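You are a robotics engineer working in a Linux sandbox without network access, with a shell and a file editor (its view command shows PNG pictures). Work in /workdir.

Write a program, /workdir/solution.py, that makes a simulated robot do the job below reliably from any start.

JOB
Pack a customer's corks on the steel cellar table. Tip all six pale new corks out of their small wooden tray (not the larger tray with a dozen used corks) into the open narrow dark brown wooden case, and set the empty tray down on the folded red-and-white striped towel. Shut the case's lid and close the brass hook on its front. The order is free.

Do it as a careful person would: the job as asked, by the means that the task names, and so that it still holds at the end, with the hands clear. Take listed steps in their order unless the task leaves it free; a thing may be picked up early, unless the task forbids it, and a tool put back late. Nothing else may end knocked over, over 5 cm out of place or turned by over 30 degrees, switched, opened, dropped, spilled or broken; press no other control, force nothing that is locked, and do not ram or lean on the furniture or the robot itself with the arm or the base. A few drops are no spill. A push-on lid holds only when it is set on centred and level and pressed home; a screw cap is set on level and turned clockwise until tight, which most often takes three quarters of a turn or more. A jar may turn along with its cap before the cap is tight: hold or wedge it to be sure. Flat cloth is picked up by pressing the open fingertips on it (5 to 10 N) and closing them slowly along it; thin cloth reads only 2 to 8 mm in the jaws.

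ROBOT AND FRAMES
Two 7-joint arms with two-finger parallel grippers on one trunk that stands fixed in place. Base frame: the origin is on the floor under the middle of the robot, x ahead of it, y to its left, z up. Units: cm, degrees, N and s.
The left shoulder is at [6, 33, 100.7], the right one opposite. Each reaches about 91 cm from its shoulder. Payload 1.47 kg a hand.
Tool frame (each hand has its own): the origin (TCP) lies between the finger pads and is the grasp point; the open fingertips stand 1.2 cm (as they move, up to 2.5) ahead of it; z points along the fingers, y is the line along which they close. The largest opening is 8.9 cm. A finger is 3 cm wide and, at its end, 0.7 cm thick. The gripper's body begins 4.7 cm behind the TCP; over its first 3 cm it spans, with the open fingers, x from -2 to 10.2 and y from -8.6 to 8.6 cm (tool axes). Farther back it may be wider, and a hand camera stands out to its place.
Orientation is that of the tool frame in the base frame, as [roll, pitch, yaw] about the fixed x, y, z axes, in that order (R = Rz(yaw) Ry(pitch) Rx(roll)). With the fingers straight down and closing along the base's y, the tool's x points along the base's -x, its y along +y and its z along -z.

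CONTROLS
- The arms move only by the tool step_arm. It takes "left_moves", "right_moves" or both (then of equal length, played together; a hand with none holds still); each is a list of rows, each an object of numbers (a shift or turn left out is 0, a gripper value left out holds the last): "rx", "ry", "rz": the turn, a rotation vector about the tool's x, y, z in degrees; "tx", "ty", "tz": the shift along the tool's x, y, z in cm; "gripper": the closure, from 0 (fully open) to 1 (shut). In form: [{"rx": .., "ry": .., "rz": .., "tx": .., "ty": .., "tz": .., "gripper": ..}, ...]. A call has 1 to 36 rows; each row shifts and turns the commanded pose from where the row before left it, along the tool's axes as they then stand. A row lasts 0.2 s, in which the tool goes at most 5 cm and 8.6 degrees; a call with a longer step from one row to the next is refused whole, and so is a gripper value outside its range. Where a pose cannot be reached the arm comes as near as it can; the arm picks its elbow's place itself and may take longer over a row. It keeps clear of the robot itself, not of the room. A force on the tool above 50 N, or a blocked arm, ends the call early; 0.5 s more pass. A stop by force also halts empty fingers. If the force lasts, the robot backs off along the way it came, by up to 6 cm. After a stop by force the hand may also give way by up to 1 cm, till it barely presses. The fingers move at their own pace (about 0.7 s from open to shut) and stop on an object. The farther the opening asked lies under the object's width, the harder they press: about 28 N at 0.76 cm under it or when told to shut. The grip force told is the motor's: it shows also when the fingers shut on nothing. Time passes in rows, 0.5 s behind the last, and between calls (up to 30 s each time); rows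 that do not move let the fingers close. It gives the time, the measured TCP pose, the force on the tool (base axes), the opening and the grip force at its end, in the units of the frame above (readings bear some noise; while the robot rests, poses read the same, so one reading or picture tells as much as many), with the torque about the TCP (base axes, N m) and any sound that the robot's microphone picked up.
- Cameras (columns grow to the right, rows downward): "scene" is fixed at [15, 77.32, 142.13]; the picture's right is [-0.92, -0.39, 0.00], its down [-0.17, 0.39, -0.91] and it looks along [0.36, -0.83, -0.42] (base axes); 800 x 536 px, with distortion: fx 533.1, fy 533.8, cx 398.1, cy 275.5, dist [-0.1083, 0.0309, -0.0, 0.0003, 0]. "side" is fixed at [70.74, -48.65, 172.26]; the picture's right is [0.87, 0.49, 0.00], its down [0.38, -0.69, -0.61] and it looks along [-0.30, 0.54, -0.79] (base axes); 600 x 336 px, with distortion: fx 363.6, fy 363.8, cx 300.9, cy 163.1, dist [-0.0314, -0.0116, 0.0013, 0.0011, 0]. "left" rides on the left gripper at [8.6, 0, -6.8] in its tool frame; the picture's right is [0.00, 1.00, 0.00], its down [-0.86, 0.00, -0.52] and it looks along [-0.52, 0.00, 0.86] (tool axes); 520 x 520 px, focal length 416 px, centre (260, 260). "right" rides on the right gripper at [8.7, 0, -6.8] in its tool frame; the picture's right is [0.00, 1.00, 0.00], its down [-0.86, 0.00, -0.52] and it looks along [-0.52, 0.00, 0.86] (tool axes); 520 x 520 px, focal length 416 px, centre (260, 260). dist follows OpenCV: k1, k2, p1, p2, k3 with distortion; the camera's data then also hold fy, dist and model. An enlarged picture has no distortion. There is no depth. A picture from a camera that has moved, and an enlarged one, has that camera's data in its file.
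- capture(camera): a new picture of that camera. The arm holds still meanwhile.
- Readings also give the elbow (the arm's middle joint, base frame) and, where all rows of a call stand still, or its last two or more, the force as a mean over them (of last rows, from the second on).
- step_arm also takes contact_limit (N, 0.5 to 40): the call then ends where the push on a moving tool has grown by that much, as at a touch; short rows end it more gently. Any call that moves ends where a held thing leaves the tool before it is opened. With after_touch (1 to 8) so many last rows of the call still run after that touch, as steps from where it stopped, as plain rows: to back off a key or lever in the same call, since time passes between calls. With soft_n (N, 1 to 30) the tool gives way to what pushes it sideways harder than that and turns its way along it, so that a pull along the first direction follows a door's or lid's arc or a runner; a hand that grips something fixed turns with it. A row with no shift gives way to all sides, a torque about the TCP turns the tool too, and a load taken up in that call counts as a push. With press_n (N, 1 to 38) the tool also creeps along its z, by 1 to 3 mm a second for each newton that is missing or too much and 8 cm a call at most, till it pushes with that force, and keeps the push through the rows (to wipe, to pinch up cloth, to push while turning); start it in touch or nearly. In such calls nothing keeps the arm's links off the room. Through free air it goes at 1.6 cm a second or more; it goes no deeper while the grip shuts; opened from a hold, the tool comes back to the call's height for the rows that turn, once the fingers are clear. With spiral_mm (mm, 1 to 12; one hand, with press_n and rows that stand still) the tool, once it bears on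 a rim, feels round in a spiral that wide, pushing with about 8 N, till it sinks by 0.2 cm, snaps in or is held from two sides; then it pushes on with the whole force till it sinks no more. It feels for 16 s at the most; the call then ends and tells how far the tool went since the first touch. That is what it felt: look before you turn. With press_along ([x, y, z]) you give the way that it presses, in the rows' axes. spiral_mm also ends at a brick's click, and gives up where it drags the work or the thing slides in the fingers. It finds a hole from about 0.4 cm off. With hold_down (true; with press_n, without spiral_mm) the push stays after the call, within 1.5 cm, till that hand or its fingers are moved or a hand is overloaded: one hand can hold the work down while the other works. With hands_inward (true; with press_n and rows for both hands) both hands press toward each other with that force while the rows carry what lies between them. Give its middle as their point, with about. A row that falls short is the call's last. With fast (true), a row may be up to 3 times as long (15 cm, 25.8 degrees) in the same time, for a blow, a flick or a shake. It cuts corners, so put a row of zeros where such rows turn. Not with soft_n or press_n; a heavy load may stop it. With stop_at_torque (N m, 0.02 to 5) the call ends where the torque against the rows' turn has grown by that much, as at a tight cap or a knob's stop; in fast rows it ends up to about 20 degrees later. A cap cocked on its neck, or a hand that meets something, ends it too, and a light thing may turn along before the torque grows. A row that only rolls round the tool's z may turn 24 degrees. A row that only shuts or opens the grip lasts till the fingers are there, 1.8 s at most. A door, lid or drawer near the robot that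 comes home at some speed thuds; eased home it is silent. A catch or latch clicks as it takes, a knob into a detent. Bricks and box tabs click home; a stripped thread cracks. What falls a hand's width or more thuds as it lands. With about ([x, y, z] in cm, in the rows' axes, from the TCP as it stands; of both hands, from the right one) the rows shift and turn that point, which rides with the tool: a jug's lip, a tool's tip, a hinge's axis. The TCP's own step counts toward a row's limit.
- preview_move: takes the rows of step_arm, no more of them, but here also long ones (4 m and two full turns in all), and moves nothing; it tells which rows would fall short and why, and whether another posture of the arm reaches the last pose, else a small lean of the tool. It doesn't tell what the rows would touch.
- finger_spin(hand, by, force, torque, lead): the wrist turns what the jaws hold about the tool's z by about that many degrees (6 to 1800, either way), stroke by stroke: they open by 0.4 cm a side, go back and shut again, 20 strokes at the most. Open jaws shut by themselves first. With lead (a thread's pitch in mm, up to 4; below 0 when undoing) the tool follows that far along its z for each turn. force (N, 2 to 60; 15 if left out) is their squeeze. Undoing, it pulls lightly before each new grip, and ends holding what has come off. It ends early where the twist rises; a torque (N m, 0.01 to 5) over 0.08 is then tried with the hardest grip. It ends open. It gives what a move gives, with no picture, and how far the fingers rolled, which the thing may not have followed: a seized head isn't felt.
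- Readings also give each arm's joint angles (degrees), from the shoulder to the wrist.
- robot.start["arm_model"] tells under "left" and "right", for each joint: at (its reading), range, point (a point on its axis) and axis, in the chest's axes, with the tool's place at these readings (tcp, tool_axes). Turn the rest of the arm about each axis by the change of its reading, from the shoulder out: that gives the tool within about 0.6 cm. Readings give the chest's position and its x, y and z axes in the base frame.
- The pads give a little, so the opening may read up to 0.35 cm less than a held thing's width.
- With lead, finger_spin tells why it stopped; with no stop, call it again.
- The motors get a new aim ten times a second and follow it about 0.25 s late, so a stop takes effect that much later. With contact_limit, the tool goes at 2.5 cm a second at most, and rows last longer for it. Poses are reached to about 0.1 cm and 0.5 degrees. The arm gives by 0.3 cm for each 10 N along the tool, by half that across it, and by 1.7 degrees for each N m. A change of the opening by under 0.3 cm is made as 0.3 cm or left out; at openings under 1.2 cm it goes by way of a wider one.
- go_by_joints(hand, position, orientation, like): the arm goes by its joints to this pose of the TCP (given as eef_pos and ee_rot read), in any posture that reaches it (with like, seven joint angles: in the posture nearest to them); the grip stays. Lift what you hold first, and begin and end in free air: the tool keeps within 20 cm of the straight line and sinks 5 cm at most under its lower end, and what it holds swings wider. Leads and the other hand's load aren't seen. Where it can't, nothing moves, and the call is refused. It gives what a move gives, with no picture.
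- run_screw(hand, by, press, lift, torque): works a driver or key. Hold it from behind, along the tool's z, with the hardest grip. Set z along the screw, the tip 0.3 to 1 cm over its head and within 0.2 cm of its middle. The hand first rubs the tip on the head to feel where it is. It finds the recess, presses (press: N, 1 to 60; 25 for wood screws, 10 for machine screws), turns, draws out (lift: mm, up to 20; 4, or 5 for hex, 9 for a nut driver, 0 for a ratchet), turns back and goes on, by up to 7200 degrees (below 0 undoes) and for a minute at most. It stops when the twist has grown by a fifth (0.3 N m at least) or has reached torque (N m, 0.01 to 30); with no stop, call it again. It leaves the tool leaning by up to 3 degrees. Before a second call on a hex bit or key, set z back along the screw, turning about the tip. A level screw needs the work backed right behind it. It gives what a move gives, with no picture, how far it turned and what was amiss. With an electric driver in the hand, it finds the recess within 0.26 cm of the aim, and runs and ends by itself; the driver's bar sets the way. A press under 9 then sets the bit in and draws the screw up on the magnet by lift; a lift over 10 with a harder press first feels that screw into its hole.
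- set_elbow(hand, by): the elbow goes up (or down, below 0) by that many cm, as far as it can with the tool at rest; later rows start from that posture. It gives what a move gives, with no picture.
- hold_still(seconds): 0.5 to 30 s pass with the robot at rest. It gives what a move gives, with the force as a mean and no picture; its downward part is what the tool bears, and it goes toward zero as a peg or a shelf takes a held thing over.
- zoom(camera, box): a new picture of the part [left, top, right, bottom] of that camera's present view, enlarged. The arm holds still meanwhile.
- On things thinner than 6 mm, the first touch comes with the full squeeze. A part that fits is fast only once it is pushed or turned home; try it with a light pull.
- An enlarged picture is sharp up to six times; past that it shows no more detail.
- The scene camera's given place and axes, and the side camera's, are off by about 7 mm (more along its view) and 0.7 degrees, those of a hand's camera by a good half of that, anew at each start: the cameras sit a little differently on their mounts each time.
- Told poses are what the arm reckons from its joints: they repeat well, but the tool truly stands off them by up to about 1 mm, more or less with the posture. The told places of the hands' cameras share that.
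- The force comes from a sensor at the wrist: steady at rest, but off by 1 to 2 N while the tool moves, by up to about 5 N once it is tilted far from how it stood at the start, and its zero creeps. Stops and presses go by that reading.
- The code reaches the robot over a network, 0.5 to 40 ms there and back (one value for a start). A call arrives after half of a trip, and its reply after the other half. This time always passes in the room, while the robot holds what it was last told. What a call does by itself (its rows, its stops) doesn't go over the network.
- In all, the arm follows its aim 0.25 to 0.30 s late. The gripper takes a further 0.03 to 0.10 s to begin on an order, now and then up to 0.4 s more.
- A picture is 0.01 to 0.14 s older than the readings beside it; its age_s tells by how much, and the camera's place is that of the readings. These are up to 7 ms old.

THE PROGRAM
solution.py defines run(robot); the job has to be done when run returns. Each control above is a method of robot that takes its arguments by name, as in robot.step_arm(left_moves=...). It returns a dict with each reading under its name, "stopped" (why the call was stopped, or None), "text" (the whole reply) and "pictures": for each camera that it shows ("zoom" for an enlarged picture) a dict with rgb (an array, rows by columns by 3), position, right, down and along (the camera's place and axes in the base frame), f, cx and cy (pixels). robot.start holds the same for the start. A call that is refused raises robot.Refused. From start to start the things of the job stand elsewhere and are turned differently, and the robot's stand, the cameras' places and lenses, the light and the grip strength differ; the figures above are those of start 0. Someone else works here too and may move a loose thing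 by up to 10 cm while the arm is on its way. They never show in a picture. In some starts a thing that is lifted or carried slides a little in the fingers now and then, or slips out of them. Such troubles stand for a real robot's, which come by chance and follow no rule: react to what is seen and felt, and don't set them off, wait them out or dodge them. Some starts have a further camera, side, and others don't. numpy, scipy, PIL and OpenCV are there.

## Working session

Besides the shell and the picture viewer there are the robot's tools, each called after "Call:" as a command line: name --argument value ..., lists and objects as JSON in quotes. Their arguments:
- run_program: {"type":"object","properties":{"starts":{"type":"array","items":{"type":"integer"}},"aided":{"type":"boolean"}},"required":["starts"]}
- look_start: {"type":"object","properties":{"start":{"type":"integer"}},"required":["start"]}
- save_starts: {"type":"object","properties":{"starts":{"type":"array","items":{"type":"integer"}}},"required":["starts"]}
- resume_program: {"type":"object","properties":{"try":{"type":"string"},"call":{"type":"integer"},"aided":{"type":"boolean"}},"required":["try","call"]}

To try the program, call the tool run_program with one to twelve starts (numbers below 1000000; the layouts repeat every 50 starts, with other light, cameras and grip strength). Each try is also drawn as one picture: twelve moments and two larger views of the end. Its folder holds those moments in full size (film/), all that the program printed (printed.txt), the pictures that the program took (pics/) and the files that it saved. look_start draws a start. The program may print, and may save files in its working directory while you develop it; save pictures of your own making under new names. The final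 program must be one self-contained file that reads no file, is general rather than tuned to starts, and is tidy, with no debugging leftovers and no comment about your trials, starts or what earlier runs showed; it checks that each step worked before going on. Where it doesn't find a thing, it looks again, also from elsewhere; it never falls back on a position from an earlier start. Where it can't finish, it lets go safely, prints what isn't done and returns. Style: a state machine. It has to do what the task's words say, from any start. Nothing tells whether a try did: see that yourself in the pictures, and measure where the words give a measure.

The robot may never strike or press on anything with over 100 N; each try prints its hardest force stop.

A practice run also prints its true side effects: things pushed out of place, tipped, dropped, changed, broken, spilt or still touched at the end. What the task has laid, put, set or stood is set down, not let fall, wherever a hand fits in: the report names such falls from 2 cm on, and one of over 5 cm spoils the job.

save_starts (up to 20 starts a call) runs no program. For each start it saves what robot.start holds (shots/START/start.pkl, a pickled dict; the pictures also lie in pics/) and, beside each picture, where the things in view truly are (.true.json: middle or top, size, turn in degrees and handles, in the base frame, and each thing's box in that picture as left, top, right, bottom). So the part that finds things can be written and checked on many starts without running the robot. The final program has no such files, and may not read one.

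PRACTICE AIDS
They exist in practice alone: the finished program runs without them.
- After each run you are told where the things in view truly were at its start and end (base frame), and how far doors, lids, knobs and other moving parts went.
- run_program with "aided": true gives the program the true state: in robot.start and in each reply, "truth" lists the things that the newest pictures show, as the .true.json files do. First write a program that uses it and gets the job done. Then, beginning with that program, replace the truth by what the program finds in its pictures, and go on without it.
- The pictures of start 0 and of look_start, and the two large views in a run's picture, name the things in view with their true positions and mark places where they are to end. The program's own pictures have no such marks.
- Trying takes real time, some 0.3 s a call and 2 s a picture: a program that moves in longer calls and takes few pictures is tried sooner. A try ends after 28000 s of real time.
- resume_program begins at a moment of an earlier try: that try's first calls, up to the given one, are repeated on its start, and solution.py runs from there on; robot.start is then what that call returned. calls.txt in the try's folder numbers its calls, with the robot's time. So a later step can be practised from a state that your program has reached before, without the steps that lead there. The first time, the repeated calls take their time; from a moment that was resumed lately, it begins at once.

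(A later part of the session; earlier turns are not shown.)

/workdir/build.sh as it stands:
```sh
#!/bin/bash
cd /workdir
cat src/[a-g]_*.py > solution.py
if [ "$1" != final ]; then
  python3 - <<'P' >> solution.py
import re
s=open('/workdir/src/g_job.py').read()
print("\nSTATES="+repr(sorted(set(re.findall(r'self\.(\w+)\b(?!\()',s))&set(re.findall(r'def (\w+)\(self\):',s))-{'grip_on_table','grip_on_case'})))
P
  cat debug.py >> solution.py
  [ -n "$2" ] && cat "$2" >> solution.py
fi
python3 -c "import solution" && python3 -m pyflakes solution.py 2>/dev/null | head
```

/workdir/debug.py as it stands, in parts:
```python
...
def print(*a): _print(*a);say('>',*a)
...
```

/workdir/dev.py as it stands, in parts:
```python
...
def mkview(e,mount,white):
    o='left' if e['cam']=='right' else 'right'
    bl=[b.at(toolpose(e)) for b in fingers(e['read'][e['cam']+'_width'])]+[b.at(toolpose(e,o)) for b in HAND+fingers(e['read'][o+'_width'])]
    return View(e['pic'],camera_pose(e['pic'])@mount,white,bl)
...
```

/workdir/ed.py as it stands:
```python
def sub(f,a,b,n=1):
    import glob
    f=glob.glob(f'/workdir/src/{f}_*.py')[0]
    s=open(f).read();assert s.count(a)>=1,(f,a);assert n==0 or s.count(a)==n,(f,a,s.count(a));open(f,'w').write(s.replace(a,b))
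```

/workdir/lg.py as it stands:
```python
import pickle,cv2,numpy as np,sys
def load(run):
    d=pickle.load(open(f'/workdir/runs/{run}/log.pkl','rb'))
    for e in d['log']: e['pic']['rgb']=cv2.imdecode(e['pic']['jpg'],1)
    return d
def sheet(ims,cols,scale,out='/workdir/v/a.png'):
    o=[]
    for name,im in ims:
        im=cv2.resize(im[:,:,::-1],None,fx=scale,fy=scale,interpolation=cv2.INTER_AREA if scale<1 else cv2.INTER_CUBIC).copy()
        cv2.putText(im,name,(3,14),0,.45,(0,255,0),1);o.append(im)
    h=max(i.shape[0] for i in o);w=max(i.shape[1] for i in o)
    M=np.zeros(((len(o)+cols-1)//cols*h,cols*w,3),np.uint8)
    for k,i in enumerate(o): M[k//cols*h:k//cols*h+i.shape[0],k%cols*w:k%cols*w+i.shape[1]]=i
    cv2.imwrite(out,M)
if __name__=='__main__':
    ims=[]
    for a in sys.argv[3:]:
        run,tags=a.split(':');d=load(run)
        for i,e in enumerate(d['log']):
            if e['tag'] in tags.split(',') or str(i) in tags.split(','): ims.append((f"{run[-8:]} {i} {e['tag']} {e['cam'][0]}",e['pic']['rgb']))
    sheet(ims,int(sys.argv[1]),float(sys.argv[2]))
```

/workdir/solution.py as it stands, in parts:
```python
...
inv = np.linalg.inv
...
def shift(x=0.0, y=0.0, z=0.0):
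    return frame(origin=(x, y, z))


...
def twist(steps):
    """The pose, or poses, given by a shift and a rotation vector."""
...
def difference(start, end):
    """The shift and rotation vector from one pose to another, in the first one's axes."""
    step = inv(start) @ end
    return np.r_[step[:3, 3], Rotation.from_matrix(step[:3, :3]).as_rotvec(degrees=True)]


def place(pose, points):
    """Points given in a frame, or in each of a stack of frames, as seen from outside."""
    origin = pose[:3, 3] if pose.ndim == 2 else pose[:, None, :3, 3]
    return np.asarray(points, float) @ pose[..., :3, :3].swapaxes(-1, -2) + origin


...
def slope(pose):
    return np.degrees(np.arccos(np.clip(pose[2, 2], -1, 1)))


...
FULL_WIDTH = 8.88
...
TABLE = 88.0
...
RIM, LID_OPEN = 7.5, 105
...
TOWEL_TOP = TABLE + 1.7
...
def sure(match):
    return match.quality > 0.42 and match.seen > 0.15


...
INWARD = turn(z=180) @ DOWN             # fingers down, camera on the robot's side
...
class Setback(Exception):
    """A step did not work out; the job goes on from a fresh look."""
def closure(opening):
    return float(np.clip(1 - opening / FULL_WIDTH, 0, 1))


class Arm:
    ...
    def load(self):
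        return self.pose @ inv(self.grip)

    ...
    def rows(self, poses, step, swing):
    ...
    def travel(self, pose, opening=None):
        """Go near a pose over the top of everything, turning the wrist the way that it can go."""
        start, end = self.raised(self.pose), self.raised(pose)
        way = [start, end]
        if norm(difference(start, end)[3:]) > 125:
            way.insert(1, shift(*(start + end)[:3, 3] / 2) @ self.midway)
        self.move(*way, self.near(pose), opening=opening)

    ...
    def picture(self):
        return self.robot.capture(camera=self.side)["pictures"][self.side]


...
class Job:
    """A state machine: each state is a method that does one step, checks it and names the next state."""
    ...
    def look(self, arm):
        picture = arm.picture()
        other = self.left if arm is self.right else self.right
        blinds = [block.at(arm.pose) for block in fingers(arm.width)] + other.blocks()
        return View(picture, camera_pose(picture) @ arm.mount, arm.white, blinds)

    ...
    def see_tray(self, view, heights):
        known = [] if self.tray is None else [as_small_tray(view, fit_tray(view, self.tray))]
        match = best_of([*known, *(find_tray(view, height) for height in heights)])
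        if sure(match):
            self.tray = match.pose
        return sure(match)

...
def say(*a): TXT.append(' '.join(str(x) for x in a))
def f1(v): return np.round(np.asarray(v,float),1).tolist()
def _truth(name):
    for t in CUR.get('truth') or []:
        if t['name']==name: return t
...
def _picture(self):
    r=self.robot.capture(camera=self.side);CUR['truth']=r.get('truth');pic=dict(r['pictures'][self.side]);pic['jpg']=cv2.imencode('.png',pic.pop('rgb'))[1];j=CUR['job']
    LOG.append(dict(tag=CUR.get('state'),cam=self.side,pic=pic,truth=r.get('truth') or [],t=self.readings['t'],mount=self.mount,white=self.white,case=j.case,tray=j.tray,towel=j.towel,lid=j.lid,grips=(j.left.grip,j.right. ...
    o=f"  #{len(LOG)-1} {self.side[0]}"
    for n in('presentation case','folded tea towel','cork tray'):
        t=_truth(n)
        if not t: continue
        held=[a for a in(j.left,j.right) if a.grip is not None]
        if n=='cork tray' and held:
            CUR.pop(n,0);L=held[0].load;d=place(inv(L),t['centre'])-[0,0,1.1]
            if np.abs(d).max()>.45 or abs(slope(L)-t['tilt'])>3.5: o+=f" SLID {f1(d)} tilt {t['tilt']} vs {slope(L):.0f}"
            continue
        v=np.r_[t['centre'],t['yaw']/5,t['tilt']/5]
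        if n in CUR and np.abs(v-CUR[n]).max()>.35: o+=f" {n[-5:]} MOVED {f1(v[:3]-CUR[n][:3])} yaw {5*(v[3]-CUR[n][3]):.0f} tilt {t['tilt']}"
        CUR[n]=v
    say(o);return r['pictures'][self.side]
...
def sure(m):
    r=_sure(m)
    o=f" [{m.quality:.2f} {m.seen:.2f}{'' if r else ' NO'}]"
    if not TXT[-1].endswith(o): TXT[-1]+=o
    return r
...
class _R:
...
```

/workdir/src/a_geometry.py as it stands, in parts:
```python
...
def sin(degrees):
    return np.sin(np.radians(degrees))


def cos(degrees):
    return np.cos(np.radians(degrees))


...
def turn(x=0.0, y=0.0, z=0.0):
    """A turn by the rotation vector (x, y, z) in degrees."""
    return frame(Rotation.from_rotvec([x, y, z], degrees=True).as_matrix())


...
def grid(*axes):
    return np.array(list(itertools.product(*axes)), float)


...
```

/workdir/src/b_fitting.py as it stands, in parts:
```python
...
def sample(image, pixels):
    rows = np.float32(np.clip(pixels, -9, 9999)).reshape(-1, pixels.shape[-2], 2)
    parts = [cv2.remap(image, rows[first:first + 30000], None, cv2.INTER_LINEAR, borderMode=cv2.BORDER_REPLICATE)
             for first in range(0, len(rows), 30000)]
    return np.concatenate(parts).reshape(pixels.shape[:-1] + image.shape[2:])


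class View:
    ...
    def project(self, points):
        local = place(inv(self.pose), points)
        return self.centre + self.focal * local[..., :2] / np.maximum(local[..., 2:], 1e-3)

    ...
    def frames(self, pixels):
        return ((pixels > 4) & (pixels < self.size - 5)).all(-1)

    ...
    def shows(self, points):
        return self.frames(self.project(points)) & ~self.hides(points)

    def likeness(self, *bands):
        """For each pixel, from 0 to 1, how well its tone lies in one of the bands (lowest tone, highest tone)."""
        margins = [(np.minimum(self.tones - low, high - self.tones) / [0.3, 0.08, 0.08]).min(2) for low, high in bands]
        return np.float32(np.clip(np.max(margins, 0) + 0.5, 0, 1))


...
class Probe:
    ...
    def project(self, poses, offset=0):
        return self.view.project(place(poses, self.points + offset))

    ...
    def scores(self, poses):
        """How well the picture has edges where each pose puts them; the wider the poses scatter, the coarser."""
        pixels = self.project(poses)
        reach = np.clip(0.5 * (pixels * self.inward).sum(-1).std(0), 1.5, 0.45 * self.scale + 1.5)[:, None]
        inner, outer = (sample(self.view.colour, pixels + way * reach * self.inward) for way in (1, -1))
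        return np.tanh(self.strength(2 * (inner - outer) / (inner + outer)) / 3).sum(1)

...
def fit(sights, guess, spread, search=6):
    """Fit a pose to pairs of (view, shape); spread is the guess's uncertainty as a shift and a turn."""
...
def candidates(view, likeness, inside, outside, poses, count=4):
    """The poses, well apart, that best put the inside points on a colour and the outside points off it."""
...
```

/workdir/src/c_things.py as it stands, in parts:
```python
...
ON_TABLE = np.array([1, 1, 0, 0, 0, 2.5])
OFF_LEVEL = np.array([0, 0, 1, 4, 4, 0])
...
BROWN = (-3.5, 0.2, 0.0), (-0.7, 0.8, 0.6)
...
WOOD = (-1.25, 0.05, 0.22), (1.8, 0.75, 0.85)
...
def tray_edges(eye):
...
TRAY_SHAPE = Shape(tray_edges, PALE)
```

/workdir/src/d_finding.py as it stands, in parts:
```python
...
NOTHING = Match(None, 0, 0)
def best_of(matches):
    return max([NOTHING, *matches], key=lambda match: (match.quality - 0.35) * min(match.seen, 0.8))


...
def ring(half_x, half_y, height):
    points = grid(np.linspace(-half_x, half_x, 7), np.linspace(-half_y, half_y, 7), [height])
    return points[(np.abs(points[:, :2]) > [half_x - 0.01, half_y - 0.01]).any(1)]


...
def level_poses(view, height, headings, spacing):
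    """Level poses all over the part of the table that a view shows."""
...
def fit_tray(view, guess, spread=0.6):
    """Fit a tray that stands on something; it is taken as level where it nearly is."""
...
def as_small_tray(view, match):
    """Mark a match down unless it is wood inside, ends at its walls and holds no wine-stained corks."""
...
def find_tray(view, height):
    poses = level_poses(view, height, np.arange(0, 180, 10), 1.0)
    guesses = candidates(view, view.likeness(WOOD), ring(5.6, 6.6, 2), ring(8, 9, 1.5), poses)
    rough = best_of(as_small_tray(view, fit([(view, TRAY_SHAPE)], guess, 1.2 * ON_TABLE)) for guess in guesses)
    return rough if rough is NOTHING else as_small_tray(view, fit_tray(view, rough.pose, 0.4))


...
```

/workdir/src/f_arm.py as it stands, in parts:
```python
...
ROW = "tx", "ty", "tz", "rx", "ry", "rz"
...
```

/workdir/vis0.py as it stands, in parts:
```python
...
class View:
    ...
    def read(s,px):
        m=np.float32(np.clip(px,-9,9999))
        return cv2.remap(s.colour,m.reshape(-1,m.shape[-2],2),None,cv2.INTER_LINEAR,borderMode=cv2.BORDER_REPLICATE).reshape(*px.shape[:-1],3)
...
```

```bash
cd /workdir && python3 - <<'P'
from ed import sub
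sub('g','''            if not missing:
                return self.next_step()
''','''            if not missing:
                self.close_in_on_tray()
                return self.next_step()
''')
sub('g','''    def next_step(self):''','''    def close_in_on_tray(self):
        """A tray seen in part may be misjudged: look again with it in the middle of the picture."""
        if self.tray_seen < 0.85:
            arm = self.left if self.tray[1, 3] > 5 else self.right
            arm.travel(shift(self.tray[0, 3] - 12, self.tray[1, 3], 120) @ INWARD, opening=FULL_WIDTH)
            if not self.see_tray(self.look(arm), SUPPORTS):
                raise Setback("the tray is not in sight")

    def next_step(self):''')
sub('g','''        if sure(match):
            self.tray = match.pose
        return sure(match)
''','''        if sure(match):
            self.tray, self.tray_seen = match.pose, match.seen
        return sure(match)
''')
sub('g','(TABLE, TOWEL_TOP + 0.5, TABLE + RIM)','SUPPORTS')
sub('d','min((TABLE, TOWEL_TOP, TABLE + RIM), key','min(SUPPORTS, key')
sub('c','TOWEL_TOP = TABLE + 1.7\n','TOWEL_TOP = TABLE + 1.7\nSUPPORTS = TABLE, TOWEL_TOP, TABLE + RIM\n')
P
cat > drop.py <<'P'

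# dev only: let the tray fall at a chosen moment, keyed on the case's true place
import json
PLAN=json.load(open('/workdir/plan.json')) if False else __PLAN__
_step=_R.step_arm
def _drop(s,**k):
    j=CUR['job'];h='left' if 'left_moves' in k else 'right';arm=getattr(j,h)
    if 'key' not in CUR and _truth('presentation case'):
        c=_truth('presentation case')['centre'];CUR['key']=min(PLAN,key=lambda p:abs(p[0]-c[0])+abs(p[1]-c[1]))
    p=CUR.get('key')
    if p and not CUR.get('dropped') and arm.grip is not None and CUR['state']==p[2] and 'contact_limit' not in k:
        P=arm.pose;rows=k[h+'_moves']
        for i,r in enumerate(rows):
            P=P@twist([r.get(n,0) for n in ROW]);T=inv(j.case)@P@inv(arm.grip);x,y,z=T[:3,3];tilt=slope(T)
            if eval(p[3]):
                CUR['dropped']=1;_step(s,**{h+'_moves':rows[:i+1]});say('   DROP',h,f1([x,y,z,tilt]))
                _step(s,**{h+'_moves':[{'gripper':closure(3.2)}]+[{}]*4})
                r=_step(s,**{h+'_moves':[{'gripper':1.0}]})
                if p[4:] and p[4]=='end': CUR['stop']=1
                return r
    return _step(s,**k)
_R.step_arm=_drop
_next=Job.next_step
def next_step(self):
    if CUR.get('stop'):
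        T=inv(self.case)
        for t in CUR['truth']:
            if t['name'] in('cork tray','new cork'): say('   TRUE',t['name'],f1(place(T,t['centre'])),'tilt',t['tilt'],'yaw',t['yaw'])
        say('   EST',f1(difference(self.case,self.tray)));return None
    return _next(self)
Job.next_step=next_step
P
cat > mkdrop.sh <<'P'
#!/bin/bash
# usage: mkdrop.sh "start:state:cond[:end]" ...
cd /workdir
python3 - "$@" <<'Q'
import sys,glob,json
plan=[]
for a in sys.argv[1:]:
    k,*rest=a.split(':')
    for f in glob.glob(f'shots/{int(k)%50}/pics/*.true.json'):
        j=json.load(open(f));j=j if isinstance(j,list) else j.get('things',j)
        c=[t['centre'] for t in j if t['name']=='presentation case']
        if c: plan.append([*c[0][:2],*rest]);break
open('extra.py','w').write(open('drop.py').read().replace('__PLAN__',repr(plan)))
Q
./build.sh dev extra.py
P
chmod +x mkdrop.sh; ./mkdrop.sh "10:carry:z>5.5:end" "11:carry:z>10:end" "12:carry:y>-14:end" "14:pour:tilt>14:end" "20:pour:tilt>44:end" "22:pour:tilt>85:end" "27:set_down:y>13:end" "7:none:0"; grep -n "^PLAN" solution.py | cut -c1-400
```

```text
1272:PLAN=json.load(open('/workdir/plan.json')) if False else [[62.2, -2.0, 'carry', 'z>5.5', 'end'], [50.8, -2.0, 'carry', 'z>10', 'end'], [63.5, 3.0, 'carry', 'y>-14', 'end'], [62.6, 3.0, 'pour', 'tilt>14', 'end'], [55.1, 3.0, 'pour', 'tilt>44', 'end'], [56.6, -2.0, 'pour', 'tilt>85', 'end'], [54.0, -7.0, 'set_down', 'y>13', 'end'], [71.3, 3.0, 'none', '0']]
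```

Call:
run_program --starts '[10,11,12,14,20,22,27,7]' --aided true

```text
start 10: the program ran to its end; ended at 49 s after 30 calls; force stops 0; side effects: cork tray was dropped, not set down; picture: runs/016_start10/film.png
truly, at the start (base frame, cm): cork tray middle [62.2, -24.0, 89.1], turned -180.0 degrees; presentation case middle [62.2, -2.0, 91.7], turned -90.0 degrees; new cork middle [66.7, -21.2, 90.8], turned 130.0 degrees; new cork middle [62.2, -21.2, 90.8], turned -177.0 degrees; new cork middle [57.7, -21.2, 90.8], turned -124.0 degrees; new cork middle [66.7, -26.8, 90.8], turned 165.0 degrees; new cork middle [62.2, -26.8, 90.8], turned -99.0 degrees; new cork middle [57.7, -26.8, 90.8], turned 35.0 degrees; folded tea towel middle [62.2, 20.0, 88.8], turned 90.0 degrees; sommelier case lid middle [70.2, -2.0, 100.9], turned to 105.0 degrees (shut 0.0, open 105.0); sommelier case hook middle [55.7, -0.4, 92.6], turned to 70.0 degrees (shut 0.0, open 70.0)
truly, at the end (base frame, cm): cork tray middle [58.6, -22.6, 89.1], turned -180.0 degrees; presentation case middle [62.2, -2.0, 91.7], turned -90.0 degrees; new cork middle [62.0, -20.0, 90.9], turned 113.0 degrees; new cork middle [58.2, -19.4, 89.7], turned -101.0 degrees; new cork middle [55.1, -22.4, 89.7], turned -55.0 degrees; new cork middle [60.6, -25.3, 90.8], turned 167.0 degrees; new cork middle [56.4, -26.7, 89.8], turned -81.0 degrees; new cork middle [58.6, -23.7, 89.7], turned -73.0 degrees; folded tea towel middle [62.2, 20.0, 88.8], turned 90.0 degrees; sommelier case lid middle [70.2, -2.0, 100.9], turned to 105.0 degrees (shut 0.0, open 105.0); sommelier case hook middle [55.7, -0.4, 92.6], turned to 70.0 degrees (shut 0.0, open 70.0); measuring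 jug middle [58.7, -42.9, 95.2], turned -90.0 degrees
truly, parts that move: sommelier case lid turns from 0 (shut) to 105 (open) degrees: 105 at the start, 105 to 105 on the way, 105 at the end; sommelier case hook turns from 0 (shut) to 70 (open) degrees: 70 at the start, 70 to 70 on the way, 70 at the end; cork mill front roller turns from 0 (shut) to 360 (open) degrees: 0 at the start, 0 to 0 on the way, 0 at the end; cork mill drawer slides from 0 (shut) to 120 (open) mm: 0 at the start, 0 to 0 on the way, 0 at the end; cork mill rear roller turns from 0 (shut) to 360 (open) degrees: 0 at the start, 0 to 0 on the way, 0 at the end; cork mill crank turns from 0 (shut) to 360 (open) degrees: 0 at the start, 0 to 0 on the way, 0 at the end
carry: the tray slipped out of the right hand
Not done: tip the corks into the case
Not done: set the tray down on the towel
Not done: shut the lid
Not done: close the hook

start 11: the program ran to its end; ended at 49 s after 30 calls; force stops 0; side effects: cork tray was dropped, not set down; picture: runs/016_start11/film.png
truly, at the start (base frame, cm): cork tray middle [50.8, -24.0, 89.1], turned -180.0 degrees; presentation case middle [50.8, -2.0, 91.7], turned -90.0 degrees; new cork middle [55.3, -21.2, 90.8], turned 130.0 degrees; new cork middle [50.8, -21.2, 90.8], turned -177.0 degrees; new cork middle [46.3, -21.2, 90.8], turned -124.0 degrees; new cork middle [55.3, -26.8, 90.8], turned 165.0 degrees; new cork middle [50.8, -26.8, 90.8], turned -99.0 degrees; new cork middle [46.3, -26.8, 90.8], turned 35.0 degrees; folded tea towel middle [50.8, 20.0, 88.8], turned 90.0 degrees; sommelier case lid middle [58.8, -2.0, 100.9], turned to 105.0 degrees (shut 0.0, open 105.0); sommelier case hook middle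 [44.3, -0.4, 92.6], turned to 70.0 degrees (shut 0.0, open 70.0); measuring jug middle [47.3, -42.9, 95.2], turned -90.0 degrees
truly, at the end (base frame, cm): cork tray middle [47.6, -23.0, 89.1], turned -180.0 degrees; presentation case middle [50.8, -2.0, 91.7], turned -90.0 degrees; new cork middle [53.6, -20.0, 90.9], turned 117.0 degrees; new cork middle [45.2, -18.8, 90.3], turned -124.0 degrees; new cork middle [41.6, -20.4, 90.9], turned -114.0 degrees; new cork middle [52.8, -23.4, 90.6], turned 125.0 degrees; new cork middle [46.1, -22.0, 89.7], turned 59.0 degrees; new cork middle [41.9, -24.9, 90.8], turned 55.0 degrees; folded tea towel middle [50.8, 20.0, 88.8], turned 90.0 degrees; sommelier case lid middle [58.8, -2.0, 100.9], turned to 105.0 degrees (shut 0.0, open 105.0); sommelier case hook middle [44.3, -0.4, 92.6], turned to 70.0 degrees (shut 0.0, open 70.0); measuring jug middle [47.3, -42.9, 95.2], turned -90.0 degrees
truly, parts that move: sommelier case lid turns from 0 (shut) to 105 (open) degrees: 105 at the start, 105 to 105 on the way, 105 at the end; sommelier case hook turns from 0 (shut) to 70 (open) degrees: 70 at the start, 70 to 70 on the way, 70 at the end; cork mill drawer slides from 0 (shut) to 120 (open) mm: 0 at the start, 0 to 0 on the way, 0 at the end; cork mill front roller turns from 0 (shut) to 360 (open) degrees: 0 at the start, 0 to 0 on the way, 0 at the end
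carry: the tray slipped out of the right hand
Not done: tip the corks into the case
Not done: set the tray down on the towel
Not done: shut the lid
Not done: close the hook

start 12: the program ran to its end; ended at 299 s after 117 calls; force stops 6, the hardest at 55 N; side effects: cork tray tipped; picture: runs/016_start12/film.png
truly, at the start (base frame, cm): cork tray middle [63.5, -19.0, 89.1], turned 180.0 degrees; presentation case middle [63.5, 3.0, 91.7], turned -90.0 degrees; new cork middle [68.0, -16.2, 90.8], turned 130.0 degrees; new cork middle [63.5, -16.2, 90.8], turned -177.0 degrees; new cork middle [59.0, -16.2, 90.8], turned -124.0 degrees; new cork middle [68.0, -21.8, 90.8], turned 165.0 degrees; new cork middle [63.5, -21.8, 90.8], turned -99.0 degrees; new cork middle [59.0, -21.8, 90.8], turned 35.0 degrees; folded tea towel middle [63.5, 25.0, 88.8], turned 90.0 degrees; sommelier case lid middle [71.5, 2.9, 100.9], turned to 105.0 degrees (shut 0.0, open 105.0); sommelier case hook middle [57.0, 4.6, 92.6], turned to 70.0 degrees (shut 0.0, open 70.0)
truly, at the end (base frame, cm): cork tray middle [60.1, -13.7, 93.2], turned 180.0 degrees; presentation case middle [63.5, 3.0, 91.7], turned -90.0 degrees; new cork middle [68.6, -21.7, 89.1], turned -131.0 degrees; new cork middle [62.9, -20.2, 90.4], turned -28.0 degrees; new cork middle [73.5, -29.1, 89.1], turned 21.0 degrees; new cork middle [66.8, -24.6, 89.1], turned -162.0 degrees; new cork middle [57.4, -22.7, 89.1], turned -178.0 degrees; new cork middle [52.6, -22.2, 89.1], turned -9.0 degrees; folded tea towel middle [63.5, 25.0, 88.8], turned 90.0 degrees; sommelier case lid middle [71.5, 2.9, 100.9], turned to 105.0 degrees (shut 0.0, open 105.0); sommelier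 case hook middle [57.0, 4.7, 92.6], turned to 70.0 degrees (shut 0.0, open 70.0)
truly, parts that move: sommelier case lid turns from 0 (shut) to 105 (open) degrees: 105 at the start, 105 to 105 on the way, 105 at the end; sommelier case hook turns from 0 (shut) to 70 (open) degrees: 70 at the start, 70 to 70 on the way, 70 at the end; cork mill front roller turns from 0 (shut) to 360 (open) degrees: 0 at the start, 0 to 0 on the way, 0 at the end; cork mill drawer slides from 0 (shut) to 120 (open) mm: 0 at the start, 0 to 0 on the way, 0 at the end; cork mill rear roller turns from 0 (shut) to 360 (open) degrees: 0 at the start, 0 to 0 on the way, 0 at the end; cork mill crank turns from 0 (shut) to 360 (open) degrees: 0 at the start, 0 to 0 on the way, 0 at the end
carry: the tray slipped out of the right hand
survey: the left arm was stopped: stopped in row 7 (right hand): the force on the tool passed its limit at 54 N (the readings are from after the stop) (hand on the other arm); the commanded pose is now the measured one
survey: the left arm was stopped: stopped in row 7 (right hand): the force on the tool passed its limit at 55 N (the readings are from after the stop) (hand on the other arm); the commanded pose is now the measured one
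survey: the left arm was stopped: stopped in row 7 (right hand): the force on the tool passed its limit at 55 N (the readings are from after the stop) (hand on the other arm); the commanded pose is now the measured one
survey: the left arm was stopped: stopped in row 7 (right hand): the force on the tool passed its limit at 55 N (the readings are from after the stop) (hand on the other arm); the commanded pose is now the measured one
survey: the left arm was stopped: stopped in row 7 (left hand): the force on the tool passed its limit at 54 N (the readings are from after the stop) (hand on the other arm); the commanded pose is now the measured one
survey: the left arm was stopped: stopped in row 7 (right hand): the force on the tool passed its limit at 55 N (the readings are from after the stop) (hand on the other arm); the commanded pose is now the measured one
Not done: tip the corks into the case
Not done: set the tray down on the towel
Not done: shut the lid
Not done: close the hook

start 14: the program ran to its end; ended at 85 s after 47 calls; force stops 0; side effects: new cork on the floor; cork tray was dropped, not set down; picture: runs/016_start14/film.png
truly, at the start (base frame, cm): cork tray middle [58.4, -17.8, 89.1], turned -179.0 degrees; presentation case middle [62.6, 3.0, 91.7], turned -90.0 degrees; new cork middle [62.9, -14.9, 90.8], turned 131.0 degrees; new cork middle [58.4, -15.0, 90.8], turned -176.0 degrees; new cork middle [53.9, -15.1, 90.8], turned -123.0 degrees; new cork middle [62.9, -20.5, 90.8], turned 166.0 degrees; new cork middle [58.4, -20.6, 90.8], turned -98.0 degrees; new cork middle [53.9, -20.7, 90.8], turned 36.0 degrees; folded tea towel middle [62.6, 25.0, 88.8], turned 90.0 degrees; sommelier case lid middle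 [70.6, 2.9, 100.9], turned to 105.0 degrees (shut 0.0, open 105.0); sommelier case hook middle [56.1, 4.6, 92.6], turned to 70.0 degrees (shut 0.0, open 70.0)
truly, at the end (base frame, cm): cork tray middle [48.8, 2.2, 92.2], turned -86.0 degrees; presentation case middle [62.6, 3.0, 91.7], turned -90.0 degrees; new cork middle [20.1, 1.8, 5.7], turned -95.0 degrees; new cork middle [45.0, 4.9, 90.9], turned -40.0 degrees; new cork middle [45.3, 0.1, 90.9], turned -19.0 degrees; new cork middle [48.1, 7.9, 92.8], turned -52.0 degrees; new cork middle [32.8, -15.8, 1.1], turned 32.0 degrees; new cork middle [17.5, -2.9, 5.7], turned 111.0 degrees; folded tea towel middle [62.6, 25.0, 88.8], turned 90.0 degrees; sommelier case lid middle [70.6, 2.9, 100.9], turned to 105.0 degrees (shut 0.0, open 105.0); sommelier case hook middle [56.1, 4.6, 92.6], turned to 69.5 degrees (shut 0.0, open 70.0)
truly, parts that move: sommelier case lid turns from 0 (shut) to 105 (open) degrees: 105 at the start, 105 to 105 on the way, 105 at the end; sommelier case hook turns from 0 (shut) to 70 (open) degrees: 70 at the start, 69.5 to 70 on the way, 69.5 at the end; cork mill drawer slides from 0 (shut) to 120 (open) mm: 0 at the start, 0 to 0 on the way, 0 at the end; cork mill front roller turns from 0 (shut) to 360 (open) degrees: 0 at the start, 0 to 0 on the way, 0 at the end; cork mill rear roller turns from 0 (shut) to 360 (open) degrees: 0 at the start, 0 to 0 on the way, 0 at the end; cork mill crank turns from 0 (shut) to 360 (open) degrees: 0 at the start, 0 to 0 on the way, 0 at the end
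pour: the tray slipped out of the left hand
Not done: tip the corks into the case
Not done: set the tray down on the towel
Not done: shut the lid
Not done: close the hook

start 20: the program ran to its end; ended at 340 s after 133 calls; force stops 6, the hardest at 54 N; side effects: new cork on the floor; new cork on the floor; new cork on the floor; new cork is still touched; new cork is still touched; cork tray was dropped, not set down; picture: runs/016_start20/film.png
truly, at the start (base frame, cm): cork tray middle [55.1, -19.0, 89.1], turned -180.0 degrees; presentation case middle [55.1, 3.0, 91.7], turned -90.0 degrees; new cork middle [59.6, -16.2, 90.8], turned 130.0 degrees; new cork middle [55.1, -16.2, 90.8], turned -177.0 degrees; new cork middle [50.6, -16.2, 90.8], turned -124.0 degrees; new cork middle [59.6, -21.8, 90.8], turned 165.0 degrees; new cork middle [55.1, -21.8, 90.8], turned -99.0 degrees; new cork middle [50.6, -21.8, 90.8], turned 35.0 degrees; folded tea towel middle [55.1, 25.0, 88.8], turned 90.0 degrees; sommelier case lid middle [63.1, 3.0, 100.9], turned to 105.0 degrees (shut 0.0, open 105.0); sommelier case hook middle [48.6, 4.6, 92.6], turned to 70.0 degrees (shut 0.0, open 70.0); measuring jug middle [51.6, -37.9, 95.2], turned -90.0 degrees
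truly, at the end (base frame, cm): cork tray middle [21.8, 7.0, 5.7], turned -76.0 degrees; presentation case middle [55.1, 3.0, 91.7], turned -90.0 degrees; new cork middle [43.0, 28.8, 1.1], turned 38.0 degrees; new cork middle [25.0, 9.6, 1.1], turned -35.0 degrees; new cork middle [9.7, 6.0, 15.1], turned 7.0 degrees; new cork middle [13.2, -36.2, 1.1], turned 95.0 degrees; new cork middle [0.4, 11.6, 15.1], turned 58.0 degrees; new cork middle [57.4, 3.8, 89.8], turned -113.0 degrees; folded tea towel middle [55.1, 25.0, 88.8], turned 90.0 degrees; sommelier case lid middle [63.1, 3.0, 100.9], turned to 105.0 degrees (shut 0.0, open 105.0); sommelier case hook middle [48.6, 4.6, 92.6], turned to 69.0 degrees (shut 0.0, open 70.0)
truly, parts that move: sommelier case lid turns from 0 (shut) to 105 (open) degrees: 105 at the start, 105 to 105 on the way, 105 at the end; sommelier case hook turns from 0 (shut) to 70 (open) degrees: 70 at the start, 69 to 70 on the way, 69 at the end; cork mill drawer slides from 0 (shut) to 120 (open) mm: 0 at the start, 0 to 0 on the way, 0 at the end; cork mill front roller turns from 0 (shut) to 360 (open) degrees: 0 at the start, 0 to 0 on the way, 0 at the end; cork mill rear roller turns from 0 (shut) to 360 (open) degrees: 0 at the start, 0 to 0 on the way, 0 at the end
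pour: the tray slipped out of the left hand
survey: the left arm was stopped: stopped in row 7 (right hand): the force on the tool passed its limit at 53 N (the readings are from after the stop) (hand on the other arm); the commanded pose is now the measured one
survey: the left arm was stopped: stopped in row 7 (right hand): the force on the tool passed its limit at 54 N (the readings are from after the stop) (hand on the other arm); the commanded pose is now the measured one
survey: the left arm was stopped: stopped in row 7 (right hand): the force on the tool passed its limit at 54 N (the readings are from after the stop) (hand on the other arm); the commanded pose is now the measured one
survey: the left arm was stopped: stopped in row 7 (left hand): the force on the tool passed its limit at 54 N (the readings are from after the stop) (hand on the other arm); the commanded pose is now the measured one
survey: the left arm was stopped: stopped in row 7 (right hand): the force on the tool passed its limit at 53 N (the readings are from after the stop) (hand on the other arm); the commanded pose is now the measured one
survey: the left arm was stopped: stopped in row 7 (left hand): the force on the tool passed its limit at 53 N (the readings are from after the stop) (hand on the other arm); the commanded pose is now the measured one
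Not done: tip the corks into the case
Not done: set the tray down on the towel
Not done: shut the lid
Not done: close the hook

start 22: the program ran to its end; ended at 102 s after 52 calls; force stops 0; side effects: cork tray tipped; new cork on the floor; cork tray was dropped, not set down; picture: runs/016_start22/film.png
truly, at the start (base frame, cm): cork tray middle [56.6, -24.0, 89.1], turned 180.0 degrees; presentation case middle [56.6, -2.0, 91.7], turned -90.0 degrees; new cork middle [61.1, -21.2, 90.8], turned 130.0 degrees; new cork middle [56.6, -21.2, 90.8], turned -177.0 degrees; new cork middle [52.1, -21.2, 90.8], turned -124.0 degrees; new cork middle [61.1, -26.8, 90.8], turned 165.0 degrees; new cork middle [56.6, -26.8, 90.8], turned -99.0 degrees; new cork middle [52.1, -26.8, 90.8], turned 35.0 degrees; folded tea towel middle [56.6, 20.0, 88.8], turned 90.0 degrees; sommelier case lid middle [64.6, -2.1, 100.9], turned to 105.0 degrees (shut 0.0, open 105.0); sommelier case hook middle [50.1, -0.4, 92.6], turned to 70.0 degrees (shut 0.0, open 70.0); measuring jug middle [53.1, -43.0, 95.2], turned -90.0 degrees
truly, at the end (base frame, cm): cork tray middle [27.0, 33.2, 1.1], turned -51.0 degrees; presentation case middle [56.6, -2.0, 91.7], turned -90.0 degrees; new cork middle [60.2, 1.3, 89.8], turned 0.0 degrees; new cork middle [45.3, 29.7, 1.1], turned -156.0 degrees; new cork middle [58.9, -2.9, 89.8], turned 75.0 degrees; new cork middle [59.1, 5.9, 89.8], turned -96.0 degrees; new cork middle [59.2, 8.3, 91.2], turned 113.0 degrees; new cork middle [58.2, -6.9, 89.8], turned 76.0 degrees; folded tea towel middle [56.6, 20.0, 88.8], turned 90.0 degrees; sommelier case lid middle [64.6, -2.1, 100.9], turned to 105.0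 degrees (shut 0.0, open 105.0); sommelier case hook middle [50.1, -0.4, 92.6], turned to 70.0 degrees (shut 0.0, open 70.0); measuring jug middle [53.1, -43.0, 95.2], turned -90.0 degrees; used cork middle [83.1, 16.0, 90.8], turned -22.0 degrees
truly, parts that move: sommelier case lid turns from 0 (shut) to 105 (open) degrees: 105 at the start, 105 to 105 on the way, 105 at the end; sommelier case hook turns from 0 (shut) to 70 (open) degrees: 70 at the start, 70 to 70 on the way, 70 at the end; cork mill drawer slides from 0 (shut) to 120 (open) mm: 0 at the start, 0 to 0 on the way, 0 at the end; cork mill front roller turns from 0 (shut) to 360 (open) degrees: 0 at the start, 0 to 0 on the way, 0 at the end
pour: the tray slipped out of the left hand
Not done: tip the corks into the case
Not done: set the tray down on the towel
Not done: shut the lid
Not done: close the hook

start 27: the program ran to its end; ended at 251 s after 100 calls; force stops 3, the hardest at 55 N; side effects: none; picture: runs/016_start27/film.png
truly, at the start (base frame, cm): cork tray middle [54.0, -29.0, 89.1], turned -180.0 degrees; presentation case middle [54.0, -7.0, 91.7], turned -90.0 degrees; new cork middle [58.5, -26.2, 90.8], turned 130.0 degrees; new cork middle [54.0, -26.2, 90.8], turned -177.0 degrees; new cork middle [49.5, -26.2, 90.8], turned -124.0 degrees; new cork middle [58.5, -31.8, 90.8], turned 165.0 degrees; new cork middle [54.0, -31.8, 90.8], turned -99.0 degrees; new cork middle [49.5, -31.8, 90.8], turned 35.0 degrees; folded tea towel middle [54.0, 15.0, 88.8], turned 90.0 degrees; sommelier case lid middle [62.0, -7.0, 100.9], turned to 105.0 degrees (shut 0.0, open 105.0); sommelier case hook middle [47.5, -5.4, 92.6], turned to 70.0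 degrees (shut 0.0, open 70.0); measuring jug middle [50.5, -47.9, 95.2], turned -90.0 degrees
truly, at the end (base frame, cm): cork tray middle [50.9, 9.8, 94.3], turned -90.0 degrees; presentation case middle [54.0, -7.0, 91.7], turned -90.0 degrees; new cork middle [53.5, 1.6, 90.7], turned 79.0 degrees; new cork middle [56.5, -6.2, 91.6], turned -85.0 degrees; new cork middle [55.1, -2.0, 90.9], turned -153.0 degrees; new cork middle [57.0, 2.3, 89.8], turned 165.0 degrees; new cork middle [56.4, -4.8, 89.8], turned 95.0 degrees; new cork middle [56.4, -7.7, 89.8], turned -87.0 degrees; folded tea towel middle [54.0, 15.0, 88.8], turned 90.0 degrees; sommelier case lid middle [62.0, -7.0, 100.9], turned to 105.0 degrees (shut 0.0, open 105.0); sommelier case hook middle [47.5, -5.4, 92.6], turned to 70.0 degrees (shut 0.0, open 70.0); measuring jug middle [50.5, -47.9, 95.2], turned -90.0 degrees; cork mill front roller middle [88.4, -32.0, 106.4], turned to 0.0 degrees (shut 0.0, open 360.0); used cork middle [80.5, 11.0, 90.8], turned -22.0 degrees; used cork middle [80.5, -7.0, 90.8], turned -48.0 degrees
truly, parts that move: sommelier case lid turns from 0 (shut) to 105 (open) degrees: 105 at the start, 105 to 105 on the way, 105 at the end; sommelier case hook turns from 0 (shut) to 70 (open) degrees: 70 at the start, 70 to 70 on the way, 70 at the end; cork mill drawer slides from 0 (shut) to 120 (open) mm: 0 at the start, 0 to 0 on the way, 0 at the end; cork mill front roller turns from 0 (shut) to 360 (open) degrees: 0 at the start, 0 to 0 on the way, 0 at the end
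set_down: the tray slipped out of the left hand
survey: the left arm was stopped: stopped in row 7 (left hand): the force on the tool passed its limit at 54 N (the readings are from after the stop) (hand on the other arm); the commanded pose is now the measured one
survey: the left arm was stopped: stopped in row 7 (left hand): the force on the tool passed its limit at 54 N (the readings are from after the stop) (hand on the other arm); the commanded pose is now the measured one
survey: the left arm was stopped: stopped in row 7 (left hand): the force on the tool passed its limit at 55 N (the readings are from after the stop) (hand on the other arm); the commanded pose is now the measured one
Done: tip the corks into the case
Not done: set the tray down on the towel
Not done: shut the lid
Not done: close the hook

start 7: the program ran to its end; ended at 136 s after 70 calls; force stops 0; side effects: none; picture: runs/016_start7/film.png
truly, at the start (base frame, cm): cork tray middle [63.6, -19.8, 89.1], turned 174.0 degrees; presentation case middle [71.3, 3.0, 91.7], turned -90.0 degrees; new cork middle [68.4, -17.5, 90.8], turned 124.0 degrees; new cork middle [63.9, -17.0, 90.8], turned 176.0 degrees; new cork middle [59.4, -16.5, 90.8], turned -131.0 degrees; new cork middle [67.8, -23.1, 90.8], turned 159.0 degrees; new cork middle [63.3, -22.6, 90.8], turned -105.0 degrees; new cork middle [58.8, -22.1, 90.8], turned 28.0 degrees; folded tea towel middle [71.3, 25.0, 88.8], turned 90.0 degrees; sommelier case lid middle [79.3, 3.0, 100.9], turned to 105.0 degrees (shut 0.0, open 105.0); sommelier case hook middle [64.8, 4.7, 92.6], turned to 70.0 degrees (shut 0.0, open 70.0)
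truly, at the end (base frame, cm): cork tray middle [70.9, 24.5, 90.8], turned -90.0 degrees; presentation case middle [71.3, 2.8, 91.7], turned -89.0 degrees; new cork middle [69.8, 11.7, 90.8], turned -140.0 degrees; new cork middle [74.6, 8.0, 90.9], turned -110.0 degrees; new cork middle [70.5, 4.5, 89.8], turned -79.0 degrees; new cork middle [73.5, 11.1, 89.9], turned -52.0 degrees; new cork middle [68.7, 9.5, 89.8], turned -142.0 degrees; new cork middle [73.7, 0.7, 89.8], turned -98.0 degrees; folded tea towel middle [71.3, 25.0, 88.8], turned 90.0 degrees; sommelier case lid middle [71.3, 2.8, 96.3], turned to -0.0 degrees (shut 0.0, open 105.0); sommelier case hook middle [64.8, 3.3, 94.1], turned to 0.0 degrees (shut 0.0, open 70.0); used cork middle [97.8, 21.0, 90.8], turned -22.0 degrees
truly, parts that move: sommelier case lid turns from 0 (shut) to 105 (open) degrees: 105 at the start, -0 to 105 on the way, -0 at the end; sommelier case hook turns from 0 (shut) to 70 (open) degrees: 70 at the start, -0 to 70 on the way, 0 at the end; cork mill drawer slides from 0 (shut) to 120 (open) mm: 0 at the start, 0 to 0 on the way, 0 at the end; cork mill front roller turns from 0 (shut) to 360 (open) degrees: 0 at the start, 0 to 0 on the way, 0 at the end; cork mill rear roller turns from 0 (shut) to 360 (open) degrees: 0 at the start, 0 to 0 on the way, 0 at the end
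corks 5
Done: tip the corks into the case
Done: set the tray down on the towel
Done: shut the lid
Done: close the hook
```

```bash
cd /workdir && for k in 10 12 14 27; do grep -A7 DROP runs/016_start$k/debug.txt | cut -c1-170 | grep -v "^>\|!!\|recover"; done; python3 lg.py 3 0.8 016_start11:9 016_start12:9,11,13 016_start14:13 016_start27:15
```

```text
   DROP right [-2.5, -20.8, 7.5, 0.0]
survey 37.9
  #9 r [0.75 1.00] tray[-0.1, 0.1, 0.4] [0.69 0.45] case[0.1, 0.3, -0.1]
  #10 l [0.70 1.00] towel[-0.6, -0.0, 0.0]
   TRUE cork tray [-3.6, -20.9, 1.1] tilt 0 yaw -180.0
   DROP right [-3.0, -13.6, 10.5, 0.0]
survey 41.8
  #9 r [0.00 0.00 NO] tray FAIL [0.42 0.38] case[0.2, 0.0, 0.2]
  #10 l [0.00 0.00 NO] tray FAIL [0.71 1.00] towel[-0.3, -0.6, 0.0]
  #11 r [0.00 0.00 NO] tray FAIL
   DROP left [-8.3, 0.0, 10.0, 15.0]
    l 64.1 [0.2, -2.4, -1.7] 3.19 thud, thud, thud 
survey 68.0
  #13 r [0.52 0.64] tray[1.4, 0.5, 9.3] [0.72 0.29] case[0.1, 0.2, -0.2]
  #14 l [0.66 1.00] towel[-0.6, -0.6, 0.0]
   DROP left [-3.1, 15.6, 10.9, 0.1]
survey 85.7
  #14 r [0.00 0.00 NO] tray FAIL [0.69 0.70] case[0.0, 0.0, -0.3]
  #15 l [0.35 1.00 NO] tray FAIL [0.17 1.00 NO] towel FAIL
  #16 r [0.00 0.00 NO] tray FAIL
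```

View /workdir/v/a.png

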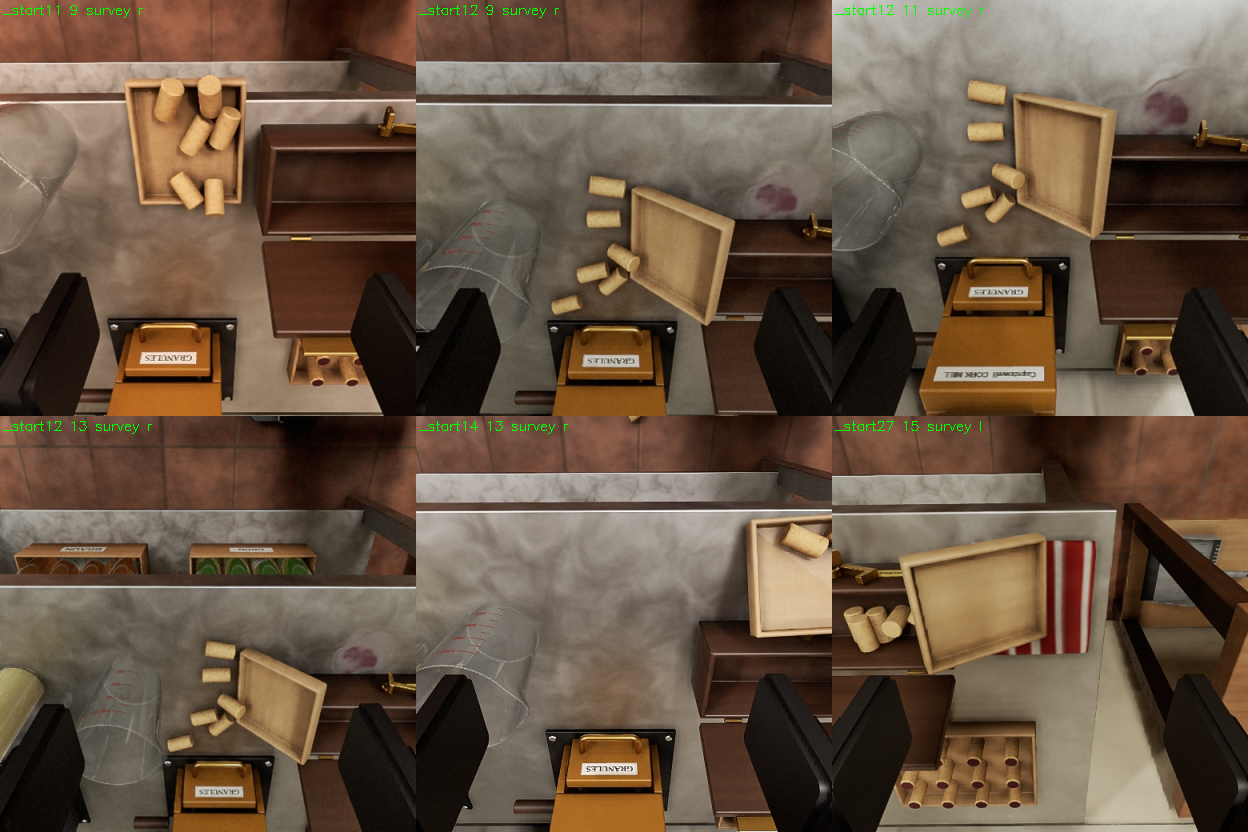

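```bash
cd /workdir && python3 - <<'P'
from ed import sub
sub('d','''def level_poses(view, height, headings, spacing):
    """Level poses all over the part of the table that a view shows."""
    places = grid(np.arange(25, 95, spacing), np.arange(-65, 55, spacing), [height])
    places = places[view.frames(view.project(places))]
    steps = np.zeros((len(places), len(headings), 6))
    steps[..., :3], steps[..., 5] = places[:, None], headings
    return twist(steps.reshape(-1, 6))
''','''def spread_over(view, likeness, attitudes, spacing):
    """Some poses, repeated all over those parts of the table where a view shows a colour."""
    middle = np.mean(attitudes, 0)[:3, 3]
    places = grid(np.arange(25, 95, spacing), np.arange(-65, 55, spacing), [0])
    pixels = view.project(places + middle)
    places = places[view.frames(pixels) & (sample(cv2.dilate(likeness, np.ones((31, 31))), pixels) > 0.5)]
    poses = np.tile(attitudes, (len(places), 1, 1, 1))
    poses[..., :3, 3] += places[:, None]
    return poses.reshape(-1, 4, 4)
''')
sub('b','''    poses = poses[sample(cv2.dilate(likeness, np.ones((41, 41))), view.project(poses[:, None, :3, 3]))[:, 0] > 0.5]
    if not len(poses):
''','''    if not len(poses):
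''')
sub('d','''    poses = level_poses(view, TABLE, np.arange(-40, 41, 10), 1.3)
''','''    brown = view.likeness(BROWN)
    poses = spread_over(view, brown, [shift(z=TABLE) @ turn(z=yaw) for yaw in range(-40, 41, 10)], 1.3)
''')
sub('d','candidates(view, view.likeness(BROWN), inside','candidates(view, brown, inside')
sub('d','''def find_tray(view, height):
    poses = level_poses(view, height, np.arange(0, 180, 10), 1.0)
    guesses = candidates(view, view.likeness(WOOD), ring(5.6, 6.6, 2), ring(8, 9, 1.5), poses)
    rough = best_of(as_small_tray(view, fit([(view, TRAY_SHAPE)], guess, 1.2 * ON_TABLE)) for guess in guesses)
    return rough if rough is NOTHING else as_small_tray(view, fit_tray(view, rough.pose, 0.4))
''','''def find_tray(view, attitudes, spread, count=4):
    wood = view.likeness(WOOD)
    guesses = candidates(view, wood, ring(5.6, 6.6, 2), ring(8, 9, 1.5), spread_over(view, wood, attitudes, 1.0), count)
    rough = best_of(as_small_tray(view, fit([(view, TRAY_SHAPE)], guess, spread)) for guess in guesses)
    return rough if rough is NOTHING else as_small_tray(view, fit_tray(view, rough.pose, 0.4))


def find_level_tray(view, height):
    return find_tray(view, [shift(z=height) @ turn(z=yaw) for yaw in range(0, 180, 10)], 1.2 * ON_TABLE)


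def find_leaning_tray(view, tilt):
    """Look for a tray that has one edge on the table."""
    tipped = [shift(z=TABLE + 0.5 + 7 * sin(tilt)) @ turn(z=yaw) @ turn(y=tilt) for yaw in range(0, 360, 15)]
    return find_tray(view, tipped + [pose @ turn(z=90) for pose in tipped], ON_TABLE + 1.5 * OFF_LEVEL, count=8)
''')
sub('b','''        scores[near & (np.abs(poses[:, :3, 0] @ found[-1][:3, 0]) > cos(30))] = -1''','''        alike = np.abs((poses[:, :3, :3] * found[-1][:3, :3]).sum(1)).min(1) > cos(30)
        scores[near & alike] = -1''')
P
cat > t18.py <<'P'
from dev import *
def V(e):
    return mkview(e,e['mount'],e['white'])
def draw(e,v,poses):
    im=e['pic']['rgb'].copy()
    for P,c in poses:
        if P is None: continue
        for p in v.project(place(P,tray_edges(place(inv(P),v.eye))[:,:3])): cv2.circle(im,tuple(int(x) for x in p),1,c,-1)
    return im
ims=[]
for run,idx in (('016_start12',(9,11,13,15)),('016_start14',(13,15)),('016_start27',(15,17,19,21))):
    d=lg.load(run)
    for i in idx:
        if i>=len(d['log']): continue
        e=d['log'][i];v=V(e);t0=time.process_time()
        ms=[find_level_tray(v,h) for h in SUPPORTS]+[find_leaning_tray(v,t) for t in (25,45)]
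        m=best_of(ms);t=[t for t in e['truth'] if t['name']=='cork tray']
        print(run,i,e['cam'],[f'{m.quality:.2f}/{m.seen:.2f}' for m in ms],m.pose is not None and t and (np.round(place(m.pose,[0,0,1.1])-t[0]['centre'],1),round(slope(m.pose)),t[0]['tilt']),round(time.process_time()-t0,1))
        ims.append((f'{run} {i}',draw(e,v,[(m.pose,(0,255,0))])))
lg.sheet(ims,4,.6)
P
python3 t18.py
```

```text
016_start12 9 right ['0.00/0.00', '0.00/0.00', '0.00/0.00', '0.50/1.00', '0.61/1.00'] (array([ 0.2,  0. , -0.1]), 41, 42) 10.7
016_start12 11 right ['0.00/0.00', '0.00/0.00', '0.00/0.00', '0.61/1.00', '0.61/1.00'] (array([ 0. , -0. , -0.2]), 41, 42) 13.9
016_start12 13 right ['0.00/0.00', '0.00/0.00', '0.00/0.00', '0.66/1.00', '0.66/1.00'] (array([ 0.1,  0. , -0.1]), 41, 42) 12.7
016_start12 15 right ['0.00/0.00', '0.00/0.00', '0.00/0.00', '0.53/1.00', '0.62/1.00'] (array([ 0.2, -0.2, -0.2]), 41, 42) 9.4
016_start14 13 right ['0.52/0.64', '0.52/0.62', '0.49/0.56', '0.71/0.57', '0.69/0.57'] (array([-0.1,  0.1,  0.3]), 30, 30) 9.0
016_start14 15 right ['0.43/1.00', '0.42/1.00', '0.38/1.00', '0.82/1.00', '0.81/1.00'] (array([0. , 0. , 0.1]), 31, 30) 10.2
016_start27 15 left ['0.00/0.00', '0.00/0.00', '0.35/1.00', '0.65/1.00', '0.65/1.00'] (array([ 0.1,  0.1, -0. ]), 29, 30) 10.6
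016_start27 17 left ['0.00/0.00', '0.00/0.00', '0.00/0.00', '0.61/0.64', '0.80/0.63'] (array([ 0. ,  0.1, -0.1]), 30, 30) 9.3
016_start27 19 left ['0.00/0.00', '0.00/0.00', '0.00/0.00', '0.75/1.00', '0.75/1.00'] (array([ 0.1,  0.1, -0. ]), 29, 30) 11.6
016_start27 21 right ['0.00/0.00', '0.00/0.00', '0.00/0.00', '0.79/0.68', '0.79/0.63'] (array([ 34.9, -16.6,  -2. ]), 33, 30) 10.9
```

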